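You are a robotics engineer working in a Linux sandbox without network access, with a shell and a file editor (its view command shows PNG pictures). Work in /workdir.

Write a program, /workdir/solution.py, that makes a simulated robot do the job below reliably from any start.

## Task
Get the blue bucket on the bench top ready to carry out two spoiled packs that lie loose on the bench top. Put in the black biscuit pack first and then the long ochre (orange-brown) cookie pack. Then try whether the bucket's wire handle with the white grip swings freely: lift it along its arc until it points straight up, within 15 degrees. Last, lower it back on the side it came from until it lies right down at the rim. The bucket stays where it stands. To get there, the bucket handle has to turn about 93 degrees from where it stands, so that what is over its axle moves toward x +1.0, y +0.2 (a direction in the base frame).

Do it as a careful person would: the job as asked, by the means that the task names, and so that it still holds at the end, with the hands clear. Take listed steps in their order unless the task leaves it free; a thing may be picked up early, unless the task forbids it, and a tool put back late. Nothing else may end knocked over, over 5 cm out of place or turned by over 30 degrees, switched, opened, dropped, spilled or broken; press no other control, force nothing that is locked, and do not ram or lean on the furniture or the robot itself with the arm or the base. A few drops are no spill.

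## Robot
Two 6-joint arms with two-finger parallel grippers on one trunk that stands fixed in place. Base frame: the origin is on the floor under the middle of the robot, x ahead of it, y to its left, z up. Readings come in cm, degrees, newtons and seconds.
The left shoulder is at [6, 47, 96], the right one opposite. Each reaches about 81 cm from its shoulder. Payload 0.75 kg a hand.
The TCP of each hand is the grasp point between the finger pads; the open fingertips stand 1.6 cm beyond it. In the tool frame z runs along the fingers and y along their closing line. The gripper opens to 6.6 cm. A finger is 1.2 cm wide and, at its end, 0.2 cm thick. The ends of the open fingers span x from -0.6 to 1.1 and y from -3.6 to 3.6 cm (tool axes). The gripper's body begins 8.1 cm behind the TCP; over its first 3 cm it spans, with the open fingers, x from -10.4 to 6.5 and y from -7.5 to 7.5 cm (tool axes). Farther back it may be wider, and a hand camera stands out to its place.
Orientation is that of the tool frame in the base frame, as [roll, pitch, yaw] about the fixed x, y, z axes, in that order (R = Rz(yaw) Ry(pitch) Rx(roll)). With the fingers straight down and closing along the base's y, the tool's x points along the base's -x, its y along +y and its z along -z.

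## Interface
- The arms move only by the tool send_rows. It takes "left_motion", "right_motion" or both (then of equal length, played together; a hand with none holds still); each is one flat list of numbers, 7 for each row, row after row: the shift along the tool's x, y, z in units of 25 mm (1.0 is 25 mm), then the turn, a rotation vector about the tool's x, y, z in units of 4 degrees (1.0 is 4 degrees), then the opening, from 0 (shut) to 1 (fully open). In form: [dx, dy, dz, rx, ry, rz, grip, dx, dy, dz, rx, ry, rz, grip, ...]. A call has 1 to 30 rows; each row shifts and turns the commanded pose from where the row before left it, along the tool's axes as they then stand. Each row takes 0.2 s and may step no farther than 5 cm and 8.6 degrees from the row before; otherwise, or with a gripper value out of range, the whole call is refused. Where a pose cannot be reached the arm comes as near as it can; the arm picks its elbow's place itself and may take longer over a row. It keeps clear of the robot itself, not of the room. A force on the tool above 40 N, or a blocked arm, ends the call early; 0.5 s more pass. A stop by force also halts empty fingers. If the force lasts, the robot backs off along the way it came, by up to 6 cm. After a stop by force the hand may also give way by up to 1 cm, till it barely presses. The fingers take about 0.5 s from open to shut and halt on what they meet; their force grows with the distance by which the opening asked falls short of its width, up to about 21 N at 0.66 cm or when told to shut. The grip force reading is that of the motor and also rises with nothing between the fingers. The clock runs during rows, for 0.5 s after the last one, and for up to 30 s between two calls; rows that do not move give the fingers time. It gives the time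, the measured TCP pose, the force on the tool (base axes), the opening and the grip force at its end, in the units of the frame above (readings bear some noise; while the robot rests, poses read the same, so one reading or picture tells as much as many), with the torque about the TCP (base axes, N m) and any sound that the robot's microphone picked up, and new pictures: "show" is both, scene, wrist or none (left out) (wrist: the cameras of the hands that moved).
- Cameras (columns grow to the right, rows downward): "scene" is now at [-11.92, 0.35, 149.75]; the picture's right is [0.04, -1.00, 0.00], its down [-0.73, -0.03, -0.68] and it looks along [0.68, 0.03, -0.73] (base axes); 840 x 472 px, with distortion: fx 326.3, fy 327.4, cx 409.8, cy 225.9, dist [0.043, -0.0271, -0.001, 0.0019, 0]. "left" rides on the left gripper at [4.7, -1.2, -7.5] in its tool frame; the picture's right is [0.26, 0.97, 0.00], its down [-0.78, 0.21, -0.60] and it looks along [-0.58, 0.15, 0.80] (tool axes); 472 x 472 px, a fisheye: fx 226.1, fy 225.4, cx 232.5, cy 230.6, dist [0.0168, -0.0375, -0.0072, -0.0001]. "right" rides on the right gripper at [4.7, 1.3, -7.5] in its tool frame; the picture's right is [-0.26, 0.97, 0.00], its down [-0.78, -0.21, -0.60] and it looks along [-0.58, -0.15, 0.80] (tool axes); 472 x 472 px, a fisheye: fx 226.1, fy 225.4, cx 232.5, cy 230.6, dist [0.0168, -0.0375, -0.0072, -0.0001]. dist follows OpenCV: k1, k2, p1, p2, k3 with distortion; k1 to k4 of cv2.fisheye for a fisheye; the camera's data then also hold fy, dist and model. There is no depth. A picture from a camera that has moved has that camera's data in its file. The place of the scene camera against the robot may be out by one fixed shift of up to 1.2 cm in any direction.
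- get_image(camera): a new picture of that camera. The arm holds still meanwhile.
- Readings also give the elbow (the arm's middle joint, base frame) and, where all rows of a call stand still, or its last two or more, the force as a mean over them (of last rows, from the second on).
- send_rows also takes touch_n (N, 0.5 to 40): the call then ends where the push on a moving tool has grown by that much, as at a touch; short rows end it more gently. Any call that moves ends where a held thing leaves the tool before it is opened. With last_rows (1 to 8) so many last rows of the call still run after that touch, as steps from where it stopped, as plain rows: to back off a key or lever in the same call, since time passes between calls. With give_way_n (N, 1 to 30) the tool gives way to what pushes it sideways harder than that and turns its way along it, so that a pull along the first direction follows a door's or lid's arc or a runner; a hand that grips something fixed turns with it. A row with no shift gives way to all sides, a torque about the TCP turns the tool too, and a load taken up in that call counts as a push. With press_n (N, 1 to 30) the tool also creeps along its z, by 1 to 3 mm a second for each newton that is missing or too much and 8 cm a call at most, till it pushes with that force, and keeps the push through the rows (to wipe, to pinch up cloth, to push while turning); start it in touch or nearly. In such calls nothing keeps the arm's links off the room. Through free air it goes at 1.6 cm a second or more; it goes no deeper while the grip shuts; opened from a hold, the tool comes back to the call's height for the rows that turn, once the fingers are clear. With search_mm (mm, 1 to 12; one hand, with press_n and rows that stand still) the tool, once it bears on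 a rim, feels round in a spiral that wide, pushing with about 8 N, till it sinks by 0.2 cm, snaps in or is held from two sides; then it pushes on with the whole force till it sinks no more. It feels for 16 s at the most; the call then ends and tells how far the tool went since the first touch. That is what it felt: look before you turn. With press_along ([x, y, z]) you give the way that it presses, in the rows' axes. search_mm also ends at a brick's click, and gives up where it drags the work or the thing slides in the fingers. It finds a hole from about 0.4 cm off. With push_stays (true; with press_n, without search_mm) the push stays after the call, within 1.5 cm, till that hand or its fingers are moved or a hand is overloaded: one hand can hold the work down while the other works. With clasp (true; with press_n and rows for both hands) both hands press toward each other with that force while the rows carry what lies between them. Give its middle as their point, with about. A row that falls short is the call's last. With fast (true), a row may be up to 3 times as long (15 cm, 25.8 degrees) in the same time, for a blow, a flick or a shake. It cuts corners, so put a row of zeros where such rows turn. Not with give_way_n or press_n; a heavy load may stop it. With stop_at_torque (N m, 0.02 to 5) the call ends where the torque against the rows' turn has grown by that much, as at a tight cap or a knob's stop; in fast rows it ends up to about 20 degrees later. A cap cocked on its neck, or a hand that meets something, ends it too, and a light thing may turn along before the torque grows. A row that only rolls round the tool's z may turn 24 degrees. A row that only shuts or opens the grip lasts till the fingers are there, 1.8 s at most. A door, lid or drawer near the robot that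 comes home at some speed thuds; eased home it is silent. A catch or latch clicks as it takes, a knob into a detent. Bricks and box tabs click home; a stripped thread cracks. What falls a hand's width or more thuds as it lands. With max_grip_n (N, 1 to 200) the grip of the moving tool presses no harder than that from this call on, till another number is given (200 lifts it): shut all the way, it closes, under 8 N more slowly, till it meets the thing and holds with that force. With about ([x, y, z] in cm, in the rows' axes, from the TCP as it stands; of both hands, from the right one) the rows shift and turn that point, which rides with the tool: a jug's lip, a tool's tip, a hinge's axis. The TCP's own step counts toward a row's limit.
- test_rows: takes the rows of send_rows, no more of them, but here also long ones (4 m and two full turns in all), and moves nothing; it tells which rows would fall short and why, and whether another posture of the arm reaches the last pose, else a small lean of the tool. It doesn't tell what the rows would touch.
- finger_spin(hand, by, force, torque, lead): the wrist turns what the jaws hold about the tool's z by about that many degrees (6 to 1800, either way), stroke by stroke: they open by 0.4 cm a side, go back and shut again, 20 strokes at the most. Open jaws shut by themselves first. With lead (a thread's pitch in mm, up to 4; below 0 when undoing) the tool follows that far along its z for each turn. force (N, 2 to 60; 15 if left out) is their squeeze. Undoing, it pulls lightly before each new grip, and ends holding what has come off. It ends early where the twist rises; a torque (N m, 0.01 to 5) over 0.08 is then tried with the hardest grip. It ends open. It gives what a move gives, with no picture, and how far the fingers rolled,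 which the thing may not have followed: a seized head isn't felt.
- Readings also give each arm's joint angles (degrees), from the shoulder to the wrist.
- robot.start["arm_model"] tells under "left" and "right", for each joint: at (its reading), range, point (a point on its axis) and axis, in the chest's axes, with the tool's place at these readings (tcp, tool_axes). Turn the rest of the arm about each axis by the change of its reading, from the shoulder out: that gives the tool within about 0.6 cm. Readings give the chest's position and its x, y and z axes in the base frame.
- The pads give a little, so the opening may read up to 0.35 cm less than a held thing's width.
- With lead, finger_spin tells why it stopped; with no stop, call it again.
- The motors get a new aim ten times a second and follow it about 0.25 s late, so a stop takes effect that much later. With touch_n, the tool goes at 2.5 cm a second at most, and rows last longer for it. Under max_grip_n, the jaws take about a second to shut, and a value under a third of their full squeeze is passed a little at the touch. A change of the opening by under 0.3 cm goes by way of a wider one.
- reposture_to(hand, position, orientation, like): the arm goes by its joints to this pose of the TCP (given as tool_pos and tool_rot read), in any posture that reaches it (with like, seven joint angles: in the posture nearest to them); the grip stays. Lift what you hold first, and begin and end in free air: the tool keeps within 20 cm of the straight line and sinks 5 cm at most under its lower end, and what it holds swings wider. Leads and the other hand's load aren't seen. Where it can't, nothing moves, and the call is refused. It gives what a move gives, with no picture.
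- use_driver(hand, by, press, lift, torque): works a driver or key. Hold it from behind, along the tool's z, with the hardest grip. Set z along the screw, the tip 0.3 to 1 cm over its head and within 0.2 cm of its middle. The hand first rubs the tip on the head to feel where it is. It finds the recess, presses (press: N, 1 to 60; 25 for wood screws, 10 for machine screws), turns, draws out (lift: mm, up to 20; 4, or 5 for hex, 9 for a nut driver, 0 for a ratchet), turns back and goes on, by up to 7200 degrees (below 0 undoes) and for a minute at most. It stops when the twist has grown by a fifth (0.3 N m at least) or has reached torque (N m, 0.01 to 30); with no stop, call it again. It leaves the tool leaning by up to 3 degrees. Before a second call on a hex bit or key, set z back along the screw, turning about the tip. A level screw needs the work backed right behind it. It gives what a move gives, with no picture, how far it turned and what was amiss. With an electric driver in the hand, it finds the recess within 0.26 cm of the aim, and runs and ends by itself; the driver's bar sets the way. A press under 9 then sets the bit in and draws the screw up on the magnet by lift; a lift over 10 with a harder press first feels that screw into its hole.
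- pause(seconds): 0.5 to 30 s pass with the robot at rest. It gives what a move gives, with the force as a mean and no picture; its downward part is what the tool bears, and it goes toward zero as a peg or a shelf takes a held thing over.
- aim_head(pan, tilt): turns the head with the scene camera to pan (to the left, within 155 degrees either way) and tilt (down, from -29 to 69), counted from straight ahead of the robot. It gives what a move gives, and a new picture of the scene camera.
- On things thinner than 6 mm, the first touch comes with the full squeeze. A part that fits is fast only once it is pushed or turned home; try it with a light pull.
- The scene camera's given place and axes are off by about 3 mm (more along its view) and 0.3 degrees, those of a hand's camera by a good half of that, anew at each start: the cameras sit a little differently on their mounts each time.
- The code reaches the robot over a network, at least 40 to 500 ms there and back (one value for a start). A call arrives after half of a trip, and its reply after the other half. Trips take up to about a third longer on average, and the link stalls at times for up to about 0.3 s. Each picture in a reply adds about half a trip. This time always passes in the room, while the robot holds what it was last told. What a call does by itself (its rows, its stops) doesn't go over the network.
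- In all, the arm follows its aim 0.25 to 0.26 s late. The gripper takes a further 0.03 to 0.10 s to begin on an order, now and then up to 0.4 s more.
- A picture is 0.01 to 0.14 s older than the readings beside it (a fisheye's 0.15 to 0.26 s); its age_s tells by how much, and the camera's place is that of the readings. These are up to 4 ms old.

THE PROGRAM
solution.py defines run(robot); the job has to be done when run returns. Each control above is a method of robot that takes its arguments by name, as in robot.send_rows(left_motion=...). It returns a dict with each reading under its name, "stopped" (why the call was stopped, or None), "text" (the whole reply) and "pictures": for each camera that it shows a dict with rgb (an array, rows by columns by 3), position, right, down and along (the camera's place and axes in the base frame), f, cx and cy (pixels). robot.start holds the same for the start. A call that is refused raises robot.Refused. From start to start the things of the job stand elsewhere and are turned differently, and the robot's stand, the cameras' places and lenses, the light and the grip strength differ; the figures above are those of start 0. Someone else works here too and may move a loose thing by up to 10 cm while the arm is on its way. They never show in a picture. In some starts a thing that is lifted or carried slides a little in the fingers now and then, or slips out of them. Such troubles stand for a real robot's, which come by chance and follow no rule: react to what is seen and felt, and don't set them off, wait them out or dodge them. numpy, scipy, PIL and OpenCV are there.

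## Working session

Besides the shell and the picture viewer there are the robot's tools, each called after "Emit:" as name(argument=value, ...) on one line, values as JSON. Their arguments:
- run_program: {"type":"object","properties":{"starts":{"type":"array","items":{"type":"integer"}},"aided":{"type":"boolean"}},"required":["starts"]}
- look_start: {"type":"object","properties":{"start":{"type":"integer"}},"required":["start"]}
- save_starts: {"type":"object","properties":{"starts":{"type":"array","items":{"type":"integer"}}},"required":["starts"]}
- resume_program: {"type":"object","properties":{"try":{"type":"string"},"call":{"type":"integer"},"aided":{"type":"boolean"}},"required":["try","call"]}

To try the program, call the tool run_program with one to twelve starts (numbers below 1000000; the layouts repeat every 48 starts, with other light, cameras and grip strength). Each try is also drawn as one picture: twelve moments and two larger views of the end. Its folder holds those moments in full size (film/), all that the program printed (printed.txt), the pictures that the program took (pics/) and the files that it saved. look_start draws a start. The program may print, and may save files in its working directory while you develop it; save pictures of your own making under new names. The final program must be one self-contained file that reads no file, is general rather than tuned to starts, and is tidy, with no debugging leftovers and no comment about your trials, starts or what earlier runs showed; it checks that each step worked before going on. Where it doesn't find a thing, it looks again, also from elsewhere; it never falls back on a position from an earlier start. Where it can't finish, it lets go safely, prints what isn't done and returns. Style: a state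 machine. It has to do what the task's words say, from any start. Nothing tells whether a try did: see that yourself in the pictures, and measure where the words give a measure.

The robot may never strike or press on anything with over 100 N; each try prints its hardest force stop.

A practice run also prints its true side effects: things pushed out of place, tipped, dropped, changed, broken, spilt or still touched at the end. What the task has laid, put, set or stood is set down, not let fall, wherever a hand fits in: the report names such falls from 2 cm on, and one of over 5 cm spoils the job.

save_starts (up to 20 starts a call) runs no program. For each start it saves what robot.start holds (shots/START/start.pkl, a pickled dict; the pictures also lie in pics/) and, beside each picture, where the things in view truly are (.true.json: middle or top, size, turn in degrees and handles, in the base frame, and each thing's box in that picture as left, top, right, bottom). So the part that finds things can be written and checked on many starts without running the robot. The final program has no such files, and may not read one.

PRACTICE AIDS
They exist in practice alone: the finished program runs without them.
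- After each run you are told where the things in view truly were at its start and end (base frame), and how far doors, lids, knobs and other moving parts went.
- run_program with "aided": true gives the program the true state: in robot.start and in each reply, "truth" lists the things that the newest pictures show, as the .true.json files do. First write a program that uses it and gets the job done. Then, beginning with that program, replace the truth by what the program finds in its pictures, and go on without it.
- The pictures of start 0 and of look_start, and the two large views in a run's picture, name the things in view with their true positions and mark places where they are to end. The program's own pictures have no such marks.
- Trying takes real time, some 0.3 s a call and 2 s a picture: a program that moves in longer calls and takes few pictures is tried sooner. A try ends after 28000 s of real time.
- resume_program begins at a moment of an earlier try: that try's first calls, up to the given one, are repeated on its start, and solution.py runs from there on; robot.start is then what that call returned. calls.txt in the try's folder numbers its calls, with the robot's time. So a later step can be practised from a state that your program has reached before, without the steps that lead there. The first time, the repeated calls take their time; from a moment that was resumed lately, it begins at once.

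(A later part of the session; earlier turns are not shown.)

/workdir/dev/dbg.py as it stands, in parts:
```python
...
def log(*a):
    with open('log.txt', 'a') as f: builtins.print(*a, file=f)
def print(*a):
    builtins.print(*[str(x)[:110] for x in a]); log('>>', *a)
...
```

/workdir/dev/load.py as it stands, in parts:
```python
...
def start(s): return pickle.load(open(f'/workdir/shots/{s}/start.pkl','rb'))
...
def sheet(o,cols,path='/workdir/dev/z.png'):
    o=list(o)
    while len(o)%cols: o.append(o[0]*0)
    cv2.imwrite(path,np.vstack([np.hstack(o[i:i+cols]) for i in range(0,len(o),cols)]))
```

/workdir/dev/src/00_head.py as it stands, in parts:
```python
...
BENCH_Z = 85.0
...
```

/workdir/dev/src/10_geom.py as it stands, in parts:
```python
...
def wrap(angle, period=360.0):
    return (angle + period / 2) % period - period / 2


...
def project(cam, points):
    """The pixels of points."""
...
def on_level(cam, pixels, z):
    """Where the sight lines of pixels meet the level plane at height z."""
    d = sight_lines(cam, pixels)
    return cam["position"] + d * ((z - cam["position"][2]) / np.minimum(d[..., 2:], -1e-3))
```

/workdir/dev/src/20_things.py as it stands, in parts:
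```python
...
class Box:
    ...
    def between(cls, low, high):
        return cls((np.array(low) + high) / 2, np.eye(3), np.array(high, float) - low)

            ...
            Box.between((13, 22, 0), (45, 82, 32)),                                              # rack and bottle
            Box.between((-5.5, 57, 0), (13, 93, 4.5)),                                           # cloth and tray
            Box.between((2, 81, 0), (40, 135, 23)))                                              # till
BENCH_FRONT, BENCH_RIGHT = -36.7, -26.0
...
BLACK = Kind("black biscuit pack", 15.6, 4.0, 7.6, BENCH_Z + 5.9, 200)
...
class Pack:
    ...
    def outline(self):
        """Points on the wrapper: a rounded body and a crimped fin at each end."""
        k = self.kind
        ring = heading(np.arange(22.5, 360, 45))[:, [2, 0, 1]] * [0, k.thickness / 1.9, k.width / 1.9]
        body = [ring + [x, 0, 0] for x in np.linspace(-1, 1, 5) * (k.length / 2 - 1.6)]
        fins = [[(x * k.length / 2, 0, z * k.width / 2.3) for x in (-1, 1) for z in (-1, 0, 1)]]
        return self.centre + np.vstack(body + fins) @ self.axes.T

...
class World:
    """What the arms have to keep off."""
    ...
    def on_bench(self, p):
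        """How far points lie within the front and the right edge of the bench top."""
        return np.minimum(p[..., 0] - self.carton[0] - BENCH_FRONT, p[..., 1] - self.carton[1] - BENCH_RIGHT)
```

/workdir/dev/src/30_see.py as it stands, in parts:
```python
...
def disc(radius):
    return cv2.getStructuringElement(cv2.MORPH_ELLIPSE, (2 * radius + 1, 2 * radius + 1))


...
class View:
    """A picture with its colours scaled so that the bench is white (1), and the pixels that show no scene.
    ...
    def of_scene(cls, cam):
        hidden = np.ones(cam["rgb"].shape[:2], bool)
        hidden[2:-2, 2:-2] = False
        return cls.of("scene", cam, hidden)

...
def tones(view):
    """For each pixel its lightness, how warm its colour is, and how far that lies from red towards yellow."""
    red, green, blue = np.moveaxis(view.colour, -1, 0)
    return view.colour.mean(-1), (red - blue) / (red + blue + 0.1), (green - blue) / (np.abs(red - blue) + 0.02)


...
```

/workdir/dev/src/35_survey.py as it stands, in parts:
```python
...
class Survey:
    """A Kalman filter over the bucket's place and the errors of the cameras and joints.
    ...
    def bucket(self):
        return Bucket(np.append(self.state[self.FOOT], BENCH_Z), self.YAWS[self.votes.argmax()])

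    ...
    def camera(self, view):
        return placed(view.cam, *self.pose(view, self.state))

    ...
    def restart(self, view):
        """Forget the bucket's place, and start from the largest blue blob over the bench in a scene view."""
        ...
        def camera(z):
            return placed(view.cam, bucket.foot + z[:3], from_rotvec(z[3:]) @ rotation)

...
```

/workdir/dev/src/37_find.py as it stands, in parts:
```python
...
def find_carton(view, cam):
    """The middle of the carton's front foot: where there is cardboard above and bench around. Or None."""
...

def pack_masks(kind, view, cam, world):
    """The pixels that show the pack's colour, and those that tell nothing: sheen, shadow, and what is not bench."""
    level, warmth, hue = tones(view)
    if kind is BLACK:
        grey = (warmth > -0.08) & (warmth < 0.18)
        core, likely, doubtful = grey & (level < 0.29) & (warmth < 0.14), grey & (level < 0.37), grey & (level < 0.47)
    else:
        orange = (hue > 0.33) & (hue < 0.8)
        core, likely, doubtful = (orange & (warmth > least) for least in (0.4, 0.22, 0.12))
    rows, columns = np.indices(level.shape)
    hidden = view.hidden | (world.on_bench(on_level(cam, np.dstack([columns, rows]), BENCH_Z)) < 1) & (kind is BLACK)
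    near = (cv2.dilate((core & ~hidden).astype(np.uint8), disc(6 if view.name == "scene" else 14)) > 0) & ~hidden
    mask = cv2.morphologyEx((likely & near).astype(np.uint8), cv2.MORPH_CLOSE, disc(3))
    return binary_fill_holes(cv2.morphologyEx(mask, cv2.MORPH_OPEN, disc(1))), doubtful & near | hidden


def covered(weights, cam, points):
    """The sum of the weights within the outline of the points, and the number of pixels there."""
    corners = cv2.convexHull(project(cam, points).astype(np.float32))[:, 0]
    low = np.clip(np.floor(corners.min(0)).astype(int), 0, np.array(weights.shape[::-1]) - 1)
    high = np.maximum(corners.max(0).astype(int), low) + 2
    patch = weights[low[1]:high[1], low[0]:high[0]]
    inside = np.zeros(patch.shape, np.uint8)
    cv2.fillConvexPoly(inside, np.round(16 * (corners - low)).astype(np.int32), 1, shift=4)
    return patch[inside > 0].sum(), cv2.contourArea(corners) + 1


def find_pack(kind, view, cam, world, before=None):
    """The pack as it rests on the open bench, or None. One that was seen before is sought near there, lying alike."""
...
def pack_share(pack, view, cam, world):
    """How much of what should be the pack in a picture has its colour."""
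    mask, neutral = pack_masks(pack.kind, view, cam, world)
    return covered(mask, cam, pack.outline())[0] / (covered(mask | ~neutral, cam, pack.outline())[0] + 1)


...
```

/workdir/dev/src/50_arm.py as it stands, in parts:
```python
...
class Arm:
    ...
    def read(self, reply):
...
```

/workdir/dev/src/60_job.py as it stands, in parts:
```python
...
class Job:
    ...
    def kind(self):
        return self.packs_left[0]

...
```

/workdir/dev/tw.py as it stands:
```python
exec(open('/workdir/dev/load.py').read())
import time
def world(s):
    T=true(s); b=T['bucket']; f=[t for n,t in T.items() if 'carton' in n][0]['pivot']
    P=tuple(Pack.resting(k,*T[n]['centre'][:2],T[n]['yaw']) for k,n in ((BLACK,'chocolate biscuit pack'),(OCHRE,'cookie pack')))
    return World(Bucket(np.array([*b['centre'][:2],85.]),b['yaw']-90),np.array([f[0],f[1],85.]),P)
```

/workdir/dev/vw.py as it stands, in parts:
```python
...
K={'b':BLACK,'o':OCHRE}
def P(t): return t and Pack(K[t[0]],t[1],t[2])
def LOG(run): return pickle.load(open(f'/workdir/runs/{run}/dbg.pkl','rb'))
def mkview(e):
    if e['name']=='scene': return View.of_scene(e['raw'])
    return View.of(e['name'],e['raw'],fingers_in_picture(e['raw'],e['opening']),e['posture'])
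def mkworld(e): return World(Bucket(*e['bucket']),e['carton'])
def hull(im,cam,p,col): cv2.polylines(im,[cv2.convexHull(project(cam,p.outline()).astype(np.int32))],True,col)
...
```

View /workdir/dev/z.png

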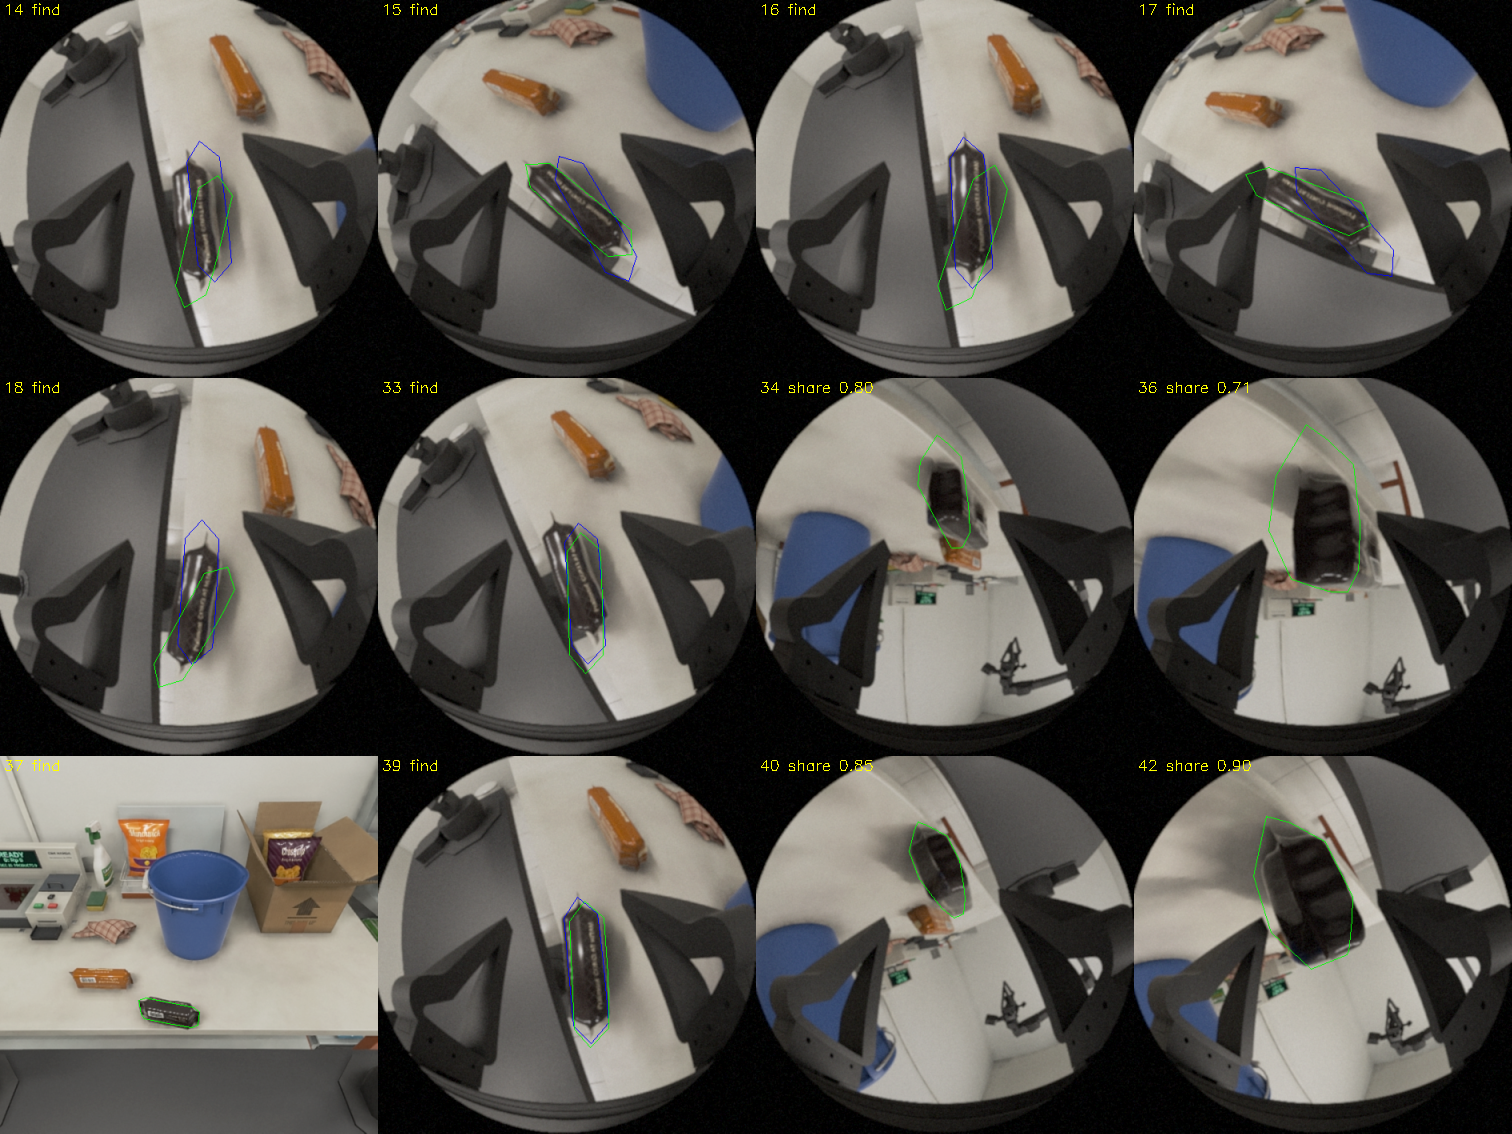

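```bash
cd /workdir; cat > dev/t38.py <<'E'
# t38.py run idx... : masks + refit
import sys; A=sys.argv[1:]; sys.argv=sys.argv[:1]
exec(open('/workdir/dev/vw.py').read())
o=[]
for a in A:
    if 'start' in a: V=LOG(a)['views']; continue
    e=V[int(a)]; v=mkview(e); W=mkworld(e); k=K[e.get('kind') or e['pack'][0]]
    m,n=pack_masks(k,v,e['cam'],W)
    p=find_pack(k,v,e['cam'],W,P(e.get('before')))
    im=big(e['cam']); 
    if p: hull(im,e['cam'],p,(0,255,0))
    lv=v.colour.mean(-1); g=np.clip(lv*400,0,255).astype(np.uint8); im2=np.dstack([g,g,g]); im2[n&~m,0]=200; im2[m,2]=200
    c=project(e['cam'],(p or P(e['pack'])).centre).astype(int); 
    for x in (im,im2):
        x=np.pad(x,((120,120),(120,120),(0,0))); o.append(x[c[1]:c[1]+240,c[0]:c[0]+240])
    print(a,p and (p.centre[:2],int(p.yaw),p.flat))
sheet(o,6)
E
python3 dev/t38.py 025_start4 14 15 16 17 18 33 39 4 10
```

```text
14 (array([24.45, -1.2 ]), 62, np.False_)
15 (array([24.32,  1.07]), 82, np.False_)
16 (array([24.01, -2.01]), 62, np.False_)
17 (array([24.76,  3.09]), 88, np.False_)
18 (array([24.32, -1.2 ]), 64, np.False_)
33 (array([23.97, -1.83]), 64, np.False_)
39 (array([24.33,  1.16]), 75, np.False_)
4 (array([ 50.8 , -29.23]), 131, np.False_)
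10 (array([ 48.37, -23.59]), 117, np.False_)
```

View /workdir/dev/z.png

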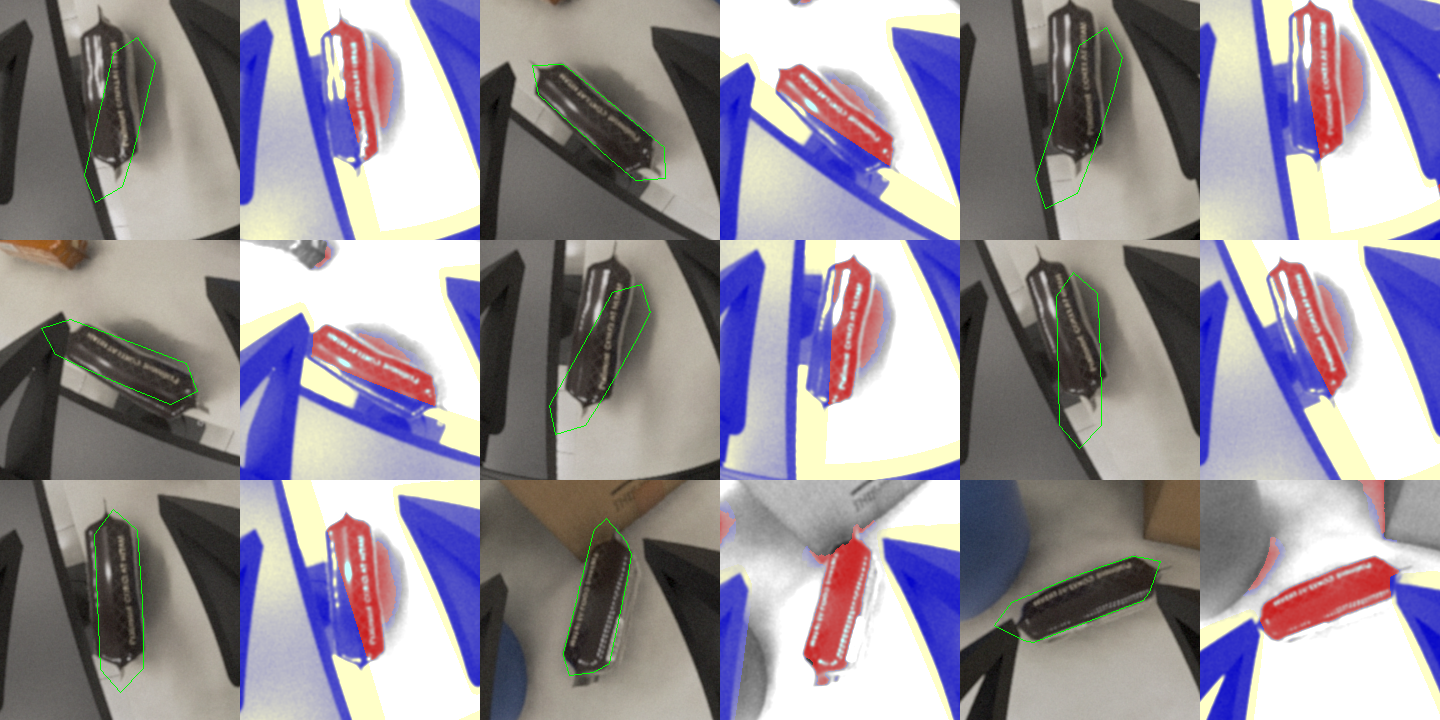

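```bash
cd /workdir; ls runs/*/dbg.pkl; cat > dev/t39.py <<'E'
import sys; A=sys.argv[1:]; sys.argv=sys.argv[:1]
exec(open('/workdir/dev/vw.py').read())
o=[]
for f in sorted(glob.glob('runs/*/dbg.pkl')):
    r=f.split('/')[1]; V=LOG(r).get('views',[]); n=0
    for i,e in enumerate(V):
        if e.get('tag')=='find' and e['name']!='scene' and e['kind']==A[0] and e['pack'] and n<2:
            n+=1; v=mkview(e); lv=v.colour.mean(-1); c=project(e['cam'],P(e['pack']).centre).astype(int)
            t=lv if A[0]=='b' else tones(v)[1]
            im=big(e['cam']); hull(im,e['cam'],P(e['pack']),(0,255,0)); cv2.putText(im,r[2:]+' %d'%i,tuple(c-[110,100]),0,.5,(0,255,255),1)
            im2=cv2.applyColorMap((np.clip(np.floor(t*20)/20/.6,0,1)*255).astype(np.uint8),cv2.COLORMAP_JET)
            for x in (im,im2):
                x=np.pad(x,((120,120),(120,120),(0,0))); o.append(x[c[1]:c[1]+240,c[0]:c[0]+240])
sheet(o,6)
E
python3 dev/t39.py b
```

```text
runs/023_start1/dbg.pkl
runs/023_start19/dbg.pkl
runs/023_start8/dbg.pkl
runs/025_start30/dbg.pkl
runs/025_start34/dbg.pkl
runs/025_start4/dbg.pkl
runs/025_start8/dbg.pkl
```

View /workdir/dev/z.png

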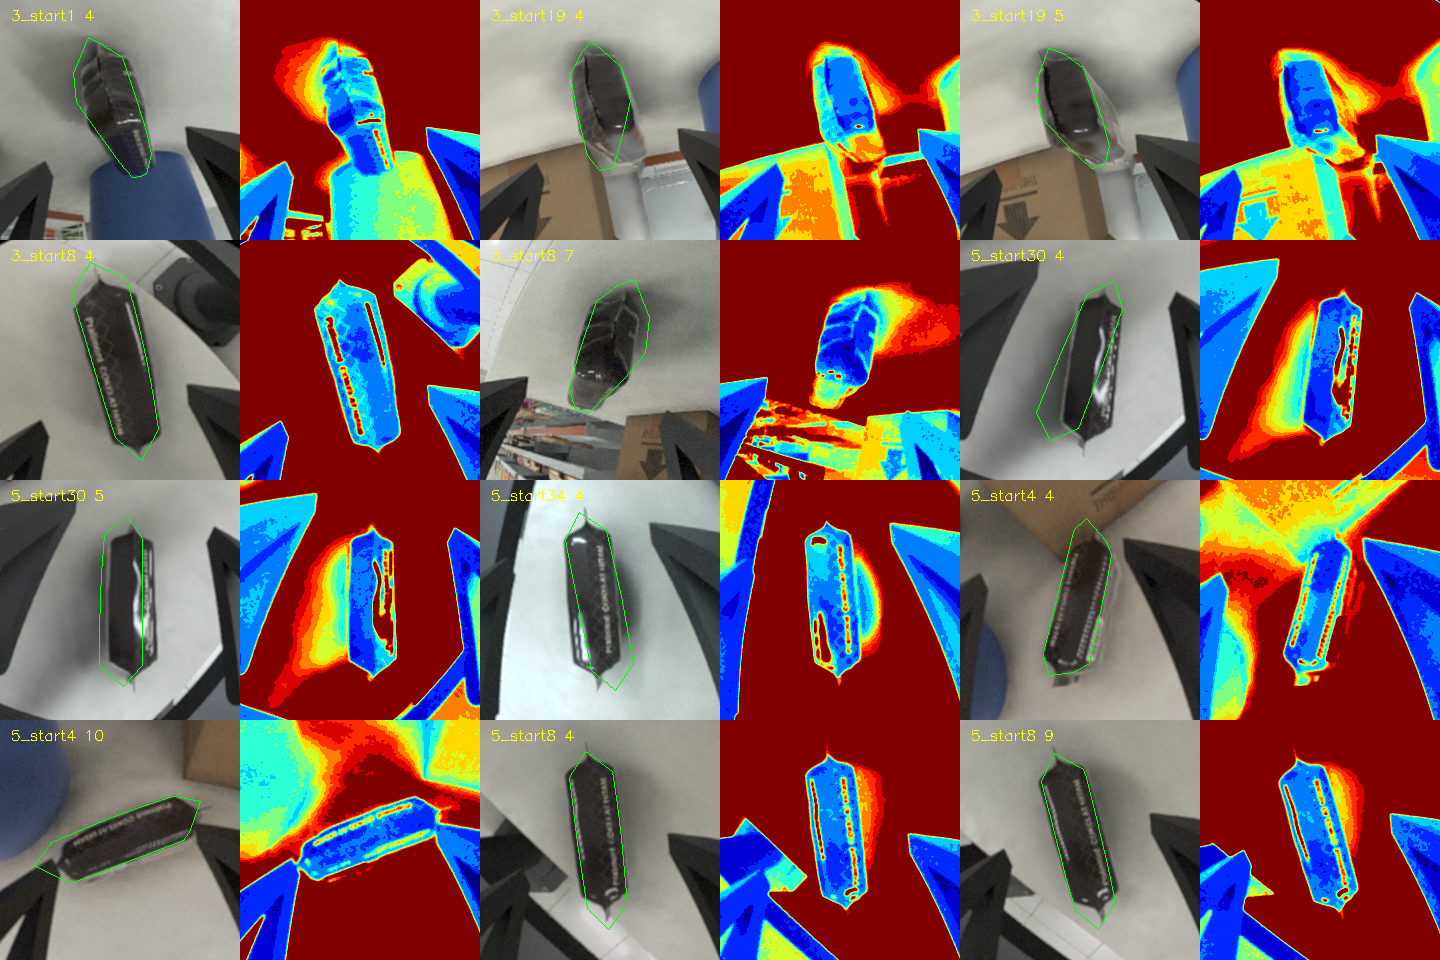

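```bash
cd /workdir; python3 dev/t39.py o; cat dev/t14.py
```

```text
exec(open('/workdir/dev/tw.py').read())
o=[]
for s in range(36):
    W=world(s); v=View.of_scene(start(s)['pictures']['scene']); S=Survey(); S.restart(v); cam=S.camera(v); sh=S.bucket.foot-W.bucket.foot; t=time.time()
    c=find_carton(v,cam); out=[s,(c-W.carton-sh)[:2],round(time.time()-t,1)]; E=World(S.bucket,c)
    for p in W.packs:
        t=time.time(); find_pack.log=[]; f=find_pack(p.kind,v,cam,E)
        out+=['|',f and ((f.centre-p.centre-sh)[:2],int(wrap(f.yaw-p.yaw,180)),int(f.flat)),np.array(find_pack.log),round(time.time()-t,1)]
    print(*out)
```

View /workdir/dev/z.png

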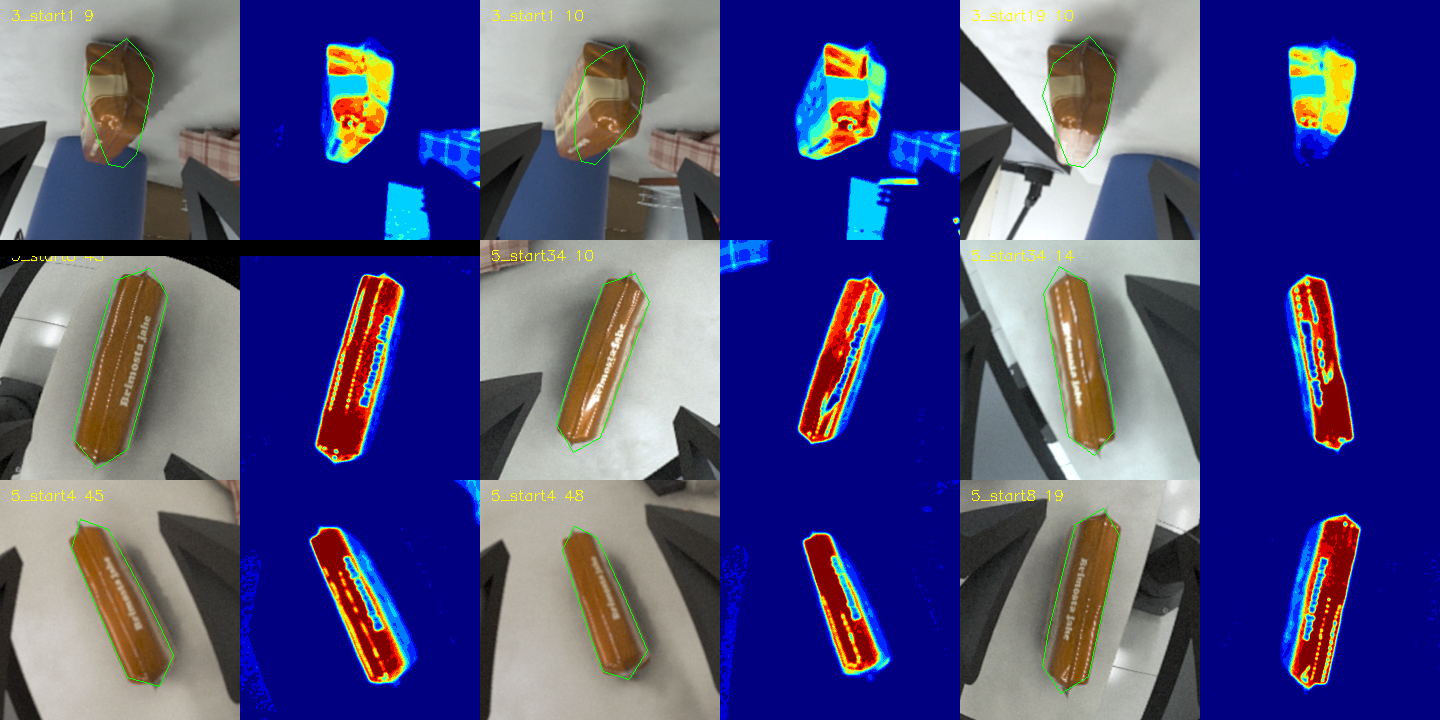

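```bash
cd /workdir; cp -r dev/src dev/src_025; python3 - <<'E'
import re
p='dev/src/37_find.py'; s=open(p).read()
a=s.index('def pack_masks'); b=s.index('def covered')
s=s[:a]+'''def pack_masks(kind, view, cam, world):
    """The pixels that show the pack, and those that tell nothing: sheen, deep shadow, and the dark beyond the bench."""
    level, warmth, hue = tones(view)
    hidden, reach = view.hidden, 6 if view.name == "scene" else 14
    if kind is BLACK:
        # Its shadow may be as dark as the pack, but is smooth, while its rim, print and glints are sharp.
        grey, sharp = (warmth > -0.08) & (warmth < 0.18), np.hypot(*np.gradient(np.log(level + 0.05))) > 0.1
        sharp = cv2.erode(cv2.morphologyEx((sharp | (level < 0.27)).astype(np.uint8), cv2.MORPH_CLOSE, disc(2)), disc(2)) > 0
        core = grey & (level < 0.27) & (warmth < 0.14)
        likely, doubtful = grey & sharp, grey & (level < 0.33)
        rows, columns = np.indices(level.shape)
        beyond_bench = world.on_bench(on_level(cam, np.dstack([columns, rows]), BENCH_Z)) < 1
        hidden = hidden | beyond_bench & (sharp | (level < 0.33))
    else:
        orange = (hue > 0.33) & (hue < 0.8)
        core, likely, doubtful = (orange & (warmth > least) for least in (0.4, 0.22, 0.12))
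    near = (cv2.dilate((core & ~hidden).astype(np.uint8), disc(reach)) > 0) & ~hidden
    mask = cv2.morphologyEx((likely & near).astype(np.uint8), cv2.MORPH_CLOSE, disc(3))
    return binary_fill_holes(cv2.morphologyEx(mask, cv2.MORPH_OPEN, disc(1))), doubtful & near | hidden


'''+s[b:]
open(p,'w').write(s)
p='dev/src/20_things.py'; s=open(p).read()
s=s.replace('''            Box.between((-5.5, 57, 0), (13, 93, 4.5)),                                           # cloth and tray
''','''            Box.between((-2, 58, 0), (13, 80, 3.5)),                                             # cloth
            Box.between((-4, 83.5, 0), (2, 93.5, 1.5)),                                          # tray
''')
s=s.replace("fins = [[(x * k.length / 2, 0,","fins = [[(x * (k.length / 2 - 0.4), 0,")
open(p,'w').write(s)
E
python3 dev/t38.py 025_start4 14 15 16 17 18 33 39 4 10 025_start30 4 5 025_start34 4 025_start8 4 9 023_start8 4
```

```text
14 (array([24.34,  1.63]), 79, np.False_)
15 (array([24.37,  1.95]), 82, np.False_)
16 (array([24.65,  1.87]), 82, np.False_)
17 (array([24.49,  2.42]), 83, np.False_)
18 (array([24.39,  1.31]), 80, np.False_)
33 (array([24.47,  1.66]), 81, np.False_)
39 (array([24.3 ,  2.35]), 77, np.False_)
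4 (array([ 50.64, -28.94]), 131, np.False_)
10 (array([ 48.31, -23.62]), 118, np.False_)
4 (array([ 34.34, -20.8 ]), 135, np.False_)
5 (array([ 34.38, -20.8 ]), 136, np.False_)
4 (array([ 32.13, -36.71]), 103, np.False_)
4 (array([ 33.74, -22.79]), 51, np.False_)
9 (array([ 36.32, -27.67]), 54, np.False_)
4 (array([ 34.33, -22.23]), 51, np.False_)
```

View /workdir/dev/z.png

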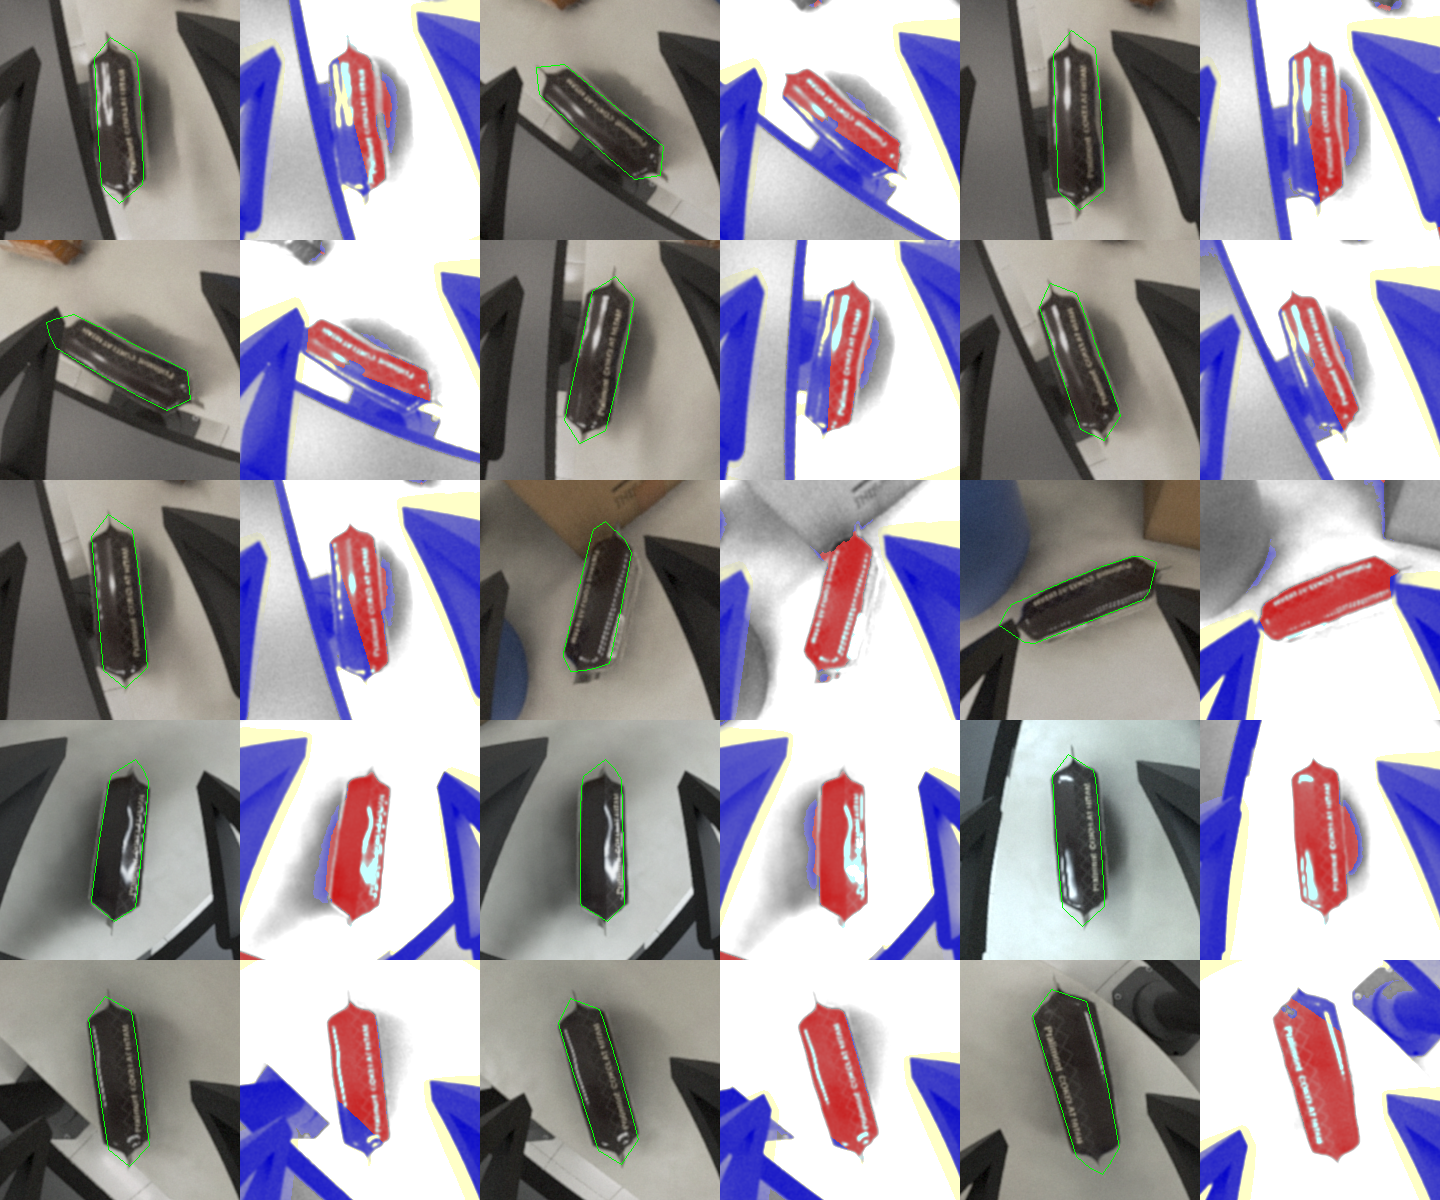

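```bash
cd /workdir; cat > dev/t14.py <<'E'
exec(open('/workdir/dev/tw.py').read())
R=[]
for s in range(36):
    W=world(s); v=View.of_scene(start(s)['pictures']['scene']); S=Survey(); S.restart(v); cam=S.camera(v); sh=S.bucket.foot-W.bucket.foot
    c=find_carton(v,cam); E=World(S.bucket,c); out=[s]; bad=False
    for p in W.packs[:int(sys.argv[1])]:
        f=find_pack(p.kind,v,cam,E)
        r=f and [*(f.centre-p.centre-sh)[:2],wrap(f.yaw-p.yaw,180),int(f.flat)]
        if r: R.append(r)
        if not r or np.hypot(*r[:2])>1.2 or abs(r[2])>7 or r[3]: print(s,p.kind.name[0],r and np.array(r),p.centre[:2])
print(np.mean(R,0),np.std(R,0))
E
cat > dev/t40.py <<'E'
import sys; A=sys.argv[1:]; sys.argv=sys.argv[:1]
exec(open('/workdir/dev/vw.py').read())
for f in sorted(glob.glob('runs/%s*/dbg.pkl'%A[0])):
    r=f.split('/')[1]; V=LOG(r).get('views',[])
    print(r,*['%d%s %.2f>%.2f'%(i,e['pack'][0],e['r'],pack_share(P(e['pack']),mkview(e),e['cam'],mkworld(e))) for i,e in enumerate(V) if e['tag']=='share'])
E
export OMP_NUM_THREADS=1; python3 dev/t14.py 1 & python3 dev/t40.py 025; wait
```

```text
025_start30 6b 0.94>0.90 7b 0.92>0.84 8b 0.94>0.84
025_start34 5b 0.96>0.84 6b 0.93>0.74 7b 0.82>0.67 11o 0.96>0.98 12o 0.89>0.90 13o 0.82>0.83 15o 0.95>0.96 16o 0.84>0.86 17o 0.64>0.65
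025_start4 5b 0.78>0.73 6b 0.87>0.77 7b 0.81>0.72 11b 0.82>0.75 12b 0.83>0.78 13b 0.87>0.85 34b 0.80>0.56 35b 0.76>0.55 36b 0.71>0.55 40b 0.85>0.75 41b 0.88>0.79 42b 0.90>0.85 46o 0.24>0.24 50o 0.86>0.88 51o 0.85>0.85 52o 0.89>0.89 54o 0.78>0.78 55o 0.86>0.87 56o 0.92>0.93
025_start8 5b 0.94>0.86 6b 0.00>0.00 10b 0.85>0.87 11b 0.85>0.87 12b 0.87>0.86 14b 0.92>0.83 15b 0.87>0.78 16b 0.89>0.83 20o 0.77>0.77 21o 0.85>0.86 22o 0.90>0.91
10 b [  2.72  -2.1  -11.06   1.  ] [ 55.6 -32.7]
30 b [ 1.21 -0.29  2.83  0.  ] [ 33.8 -20.4]
[ 0.51 -0.1   0.04  0.03] [0.52 0.42 3.78 0.16]
```

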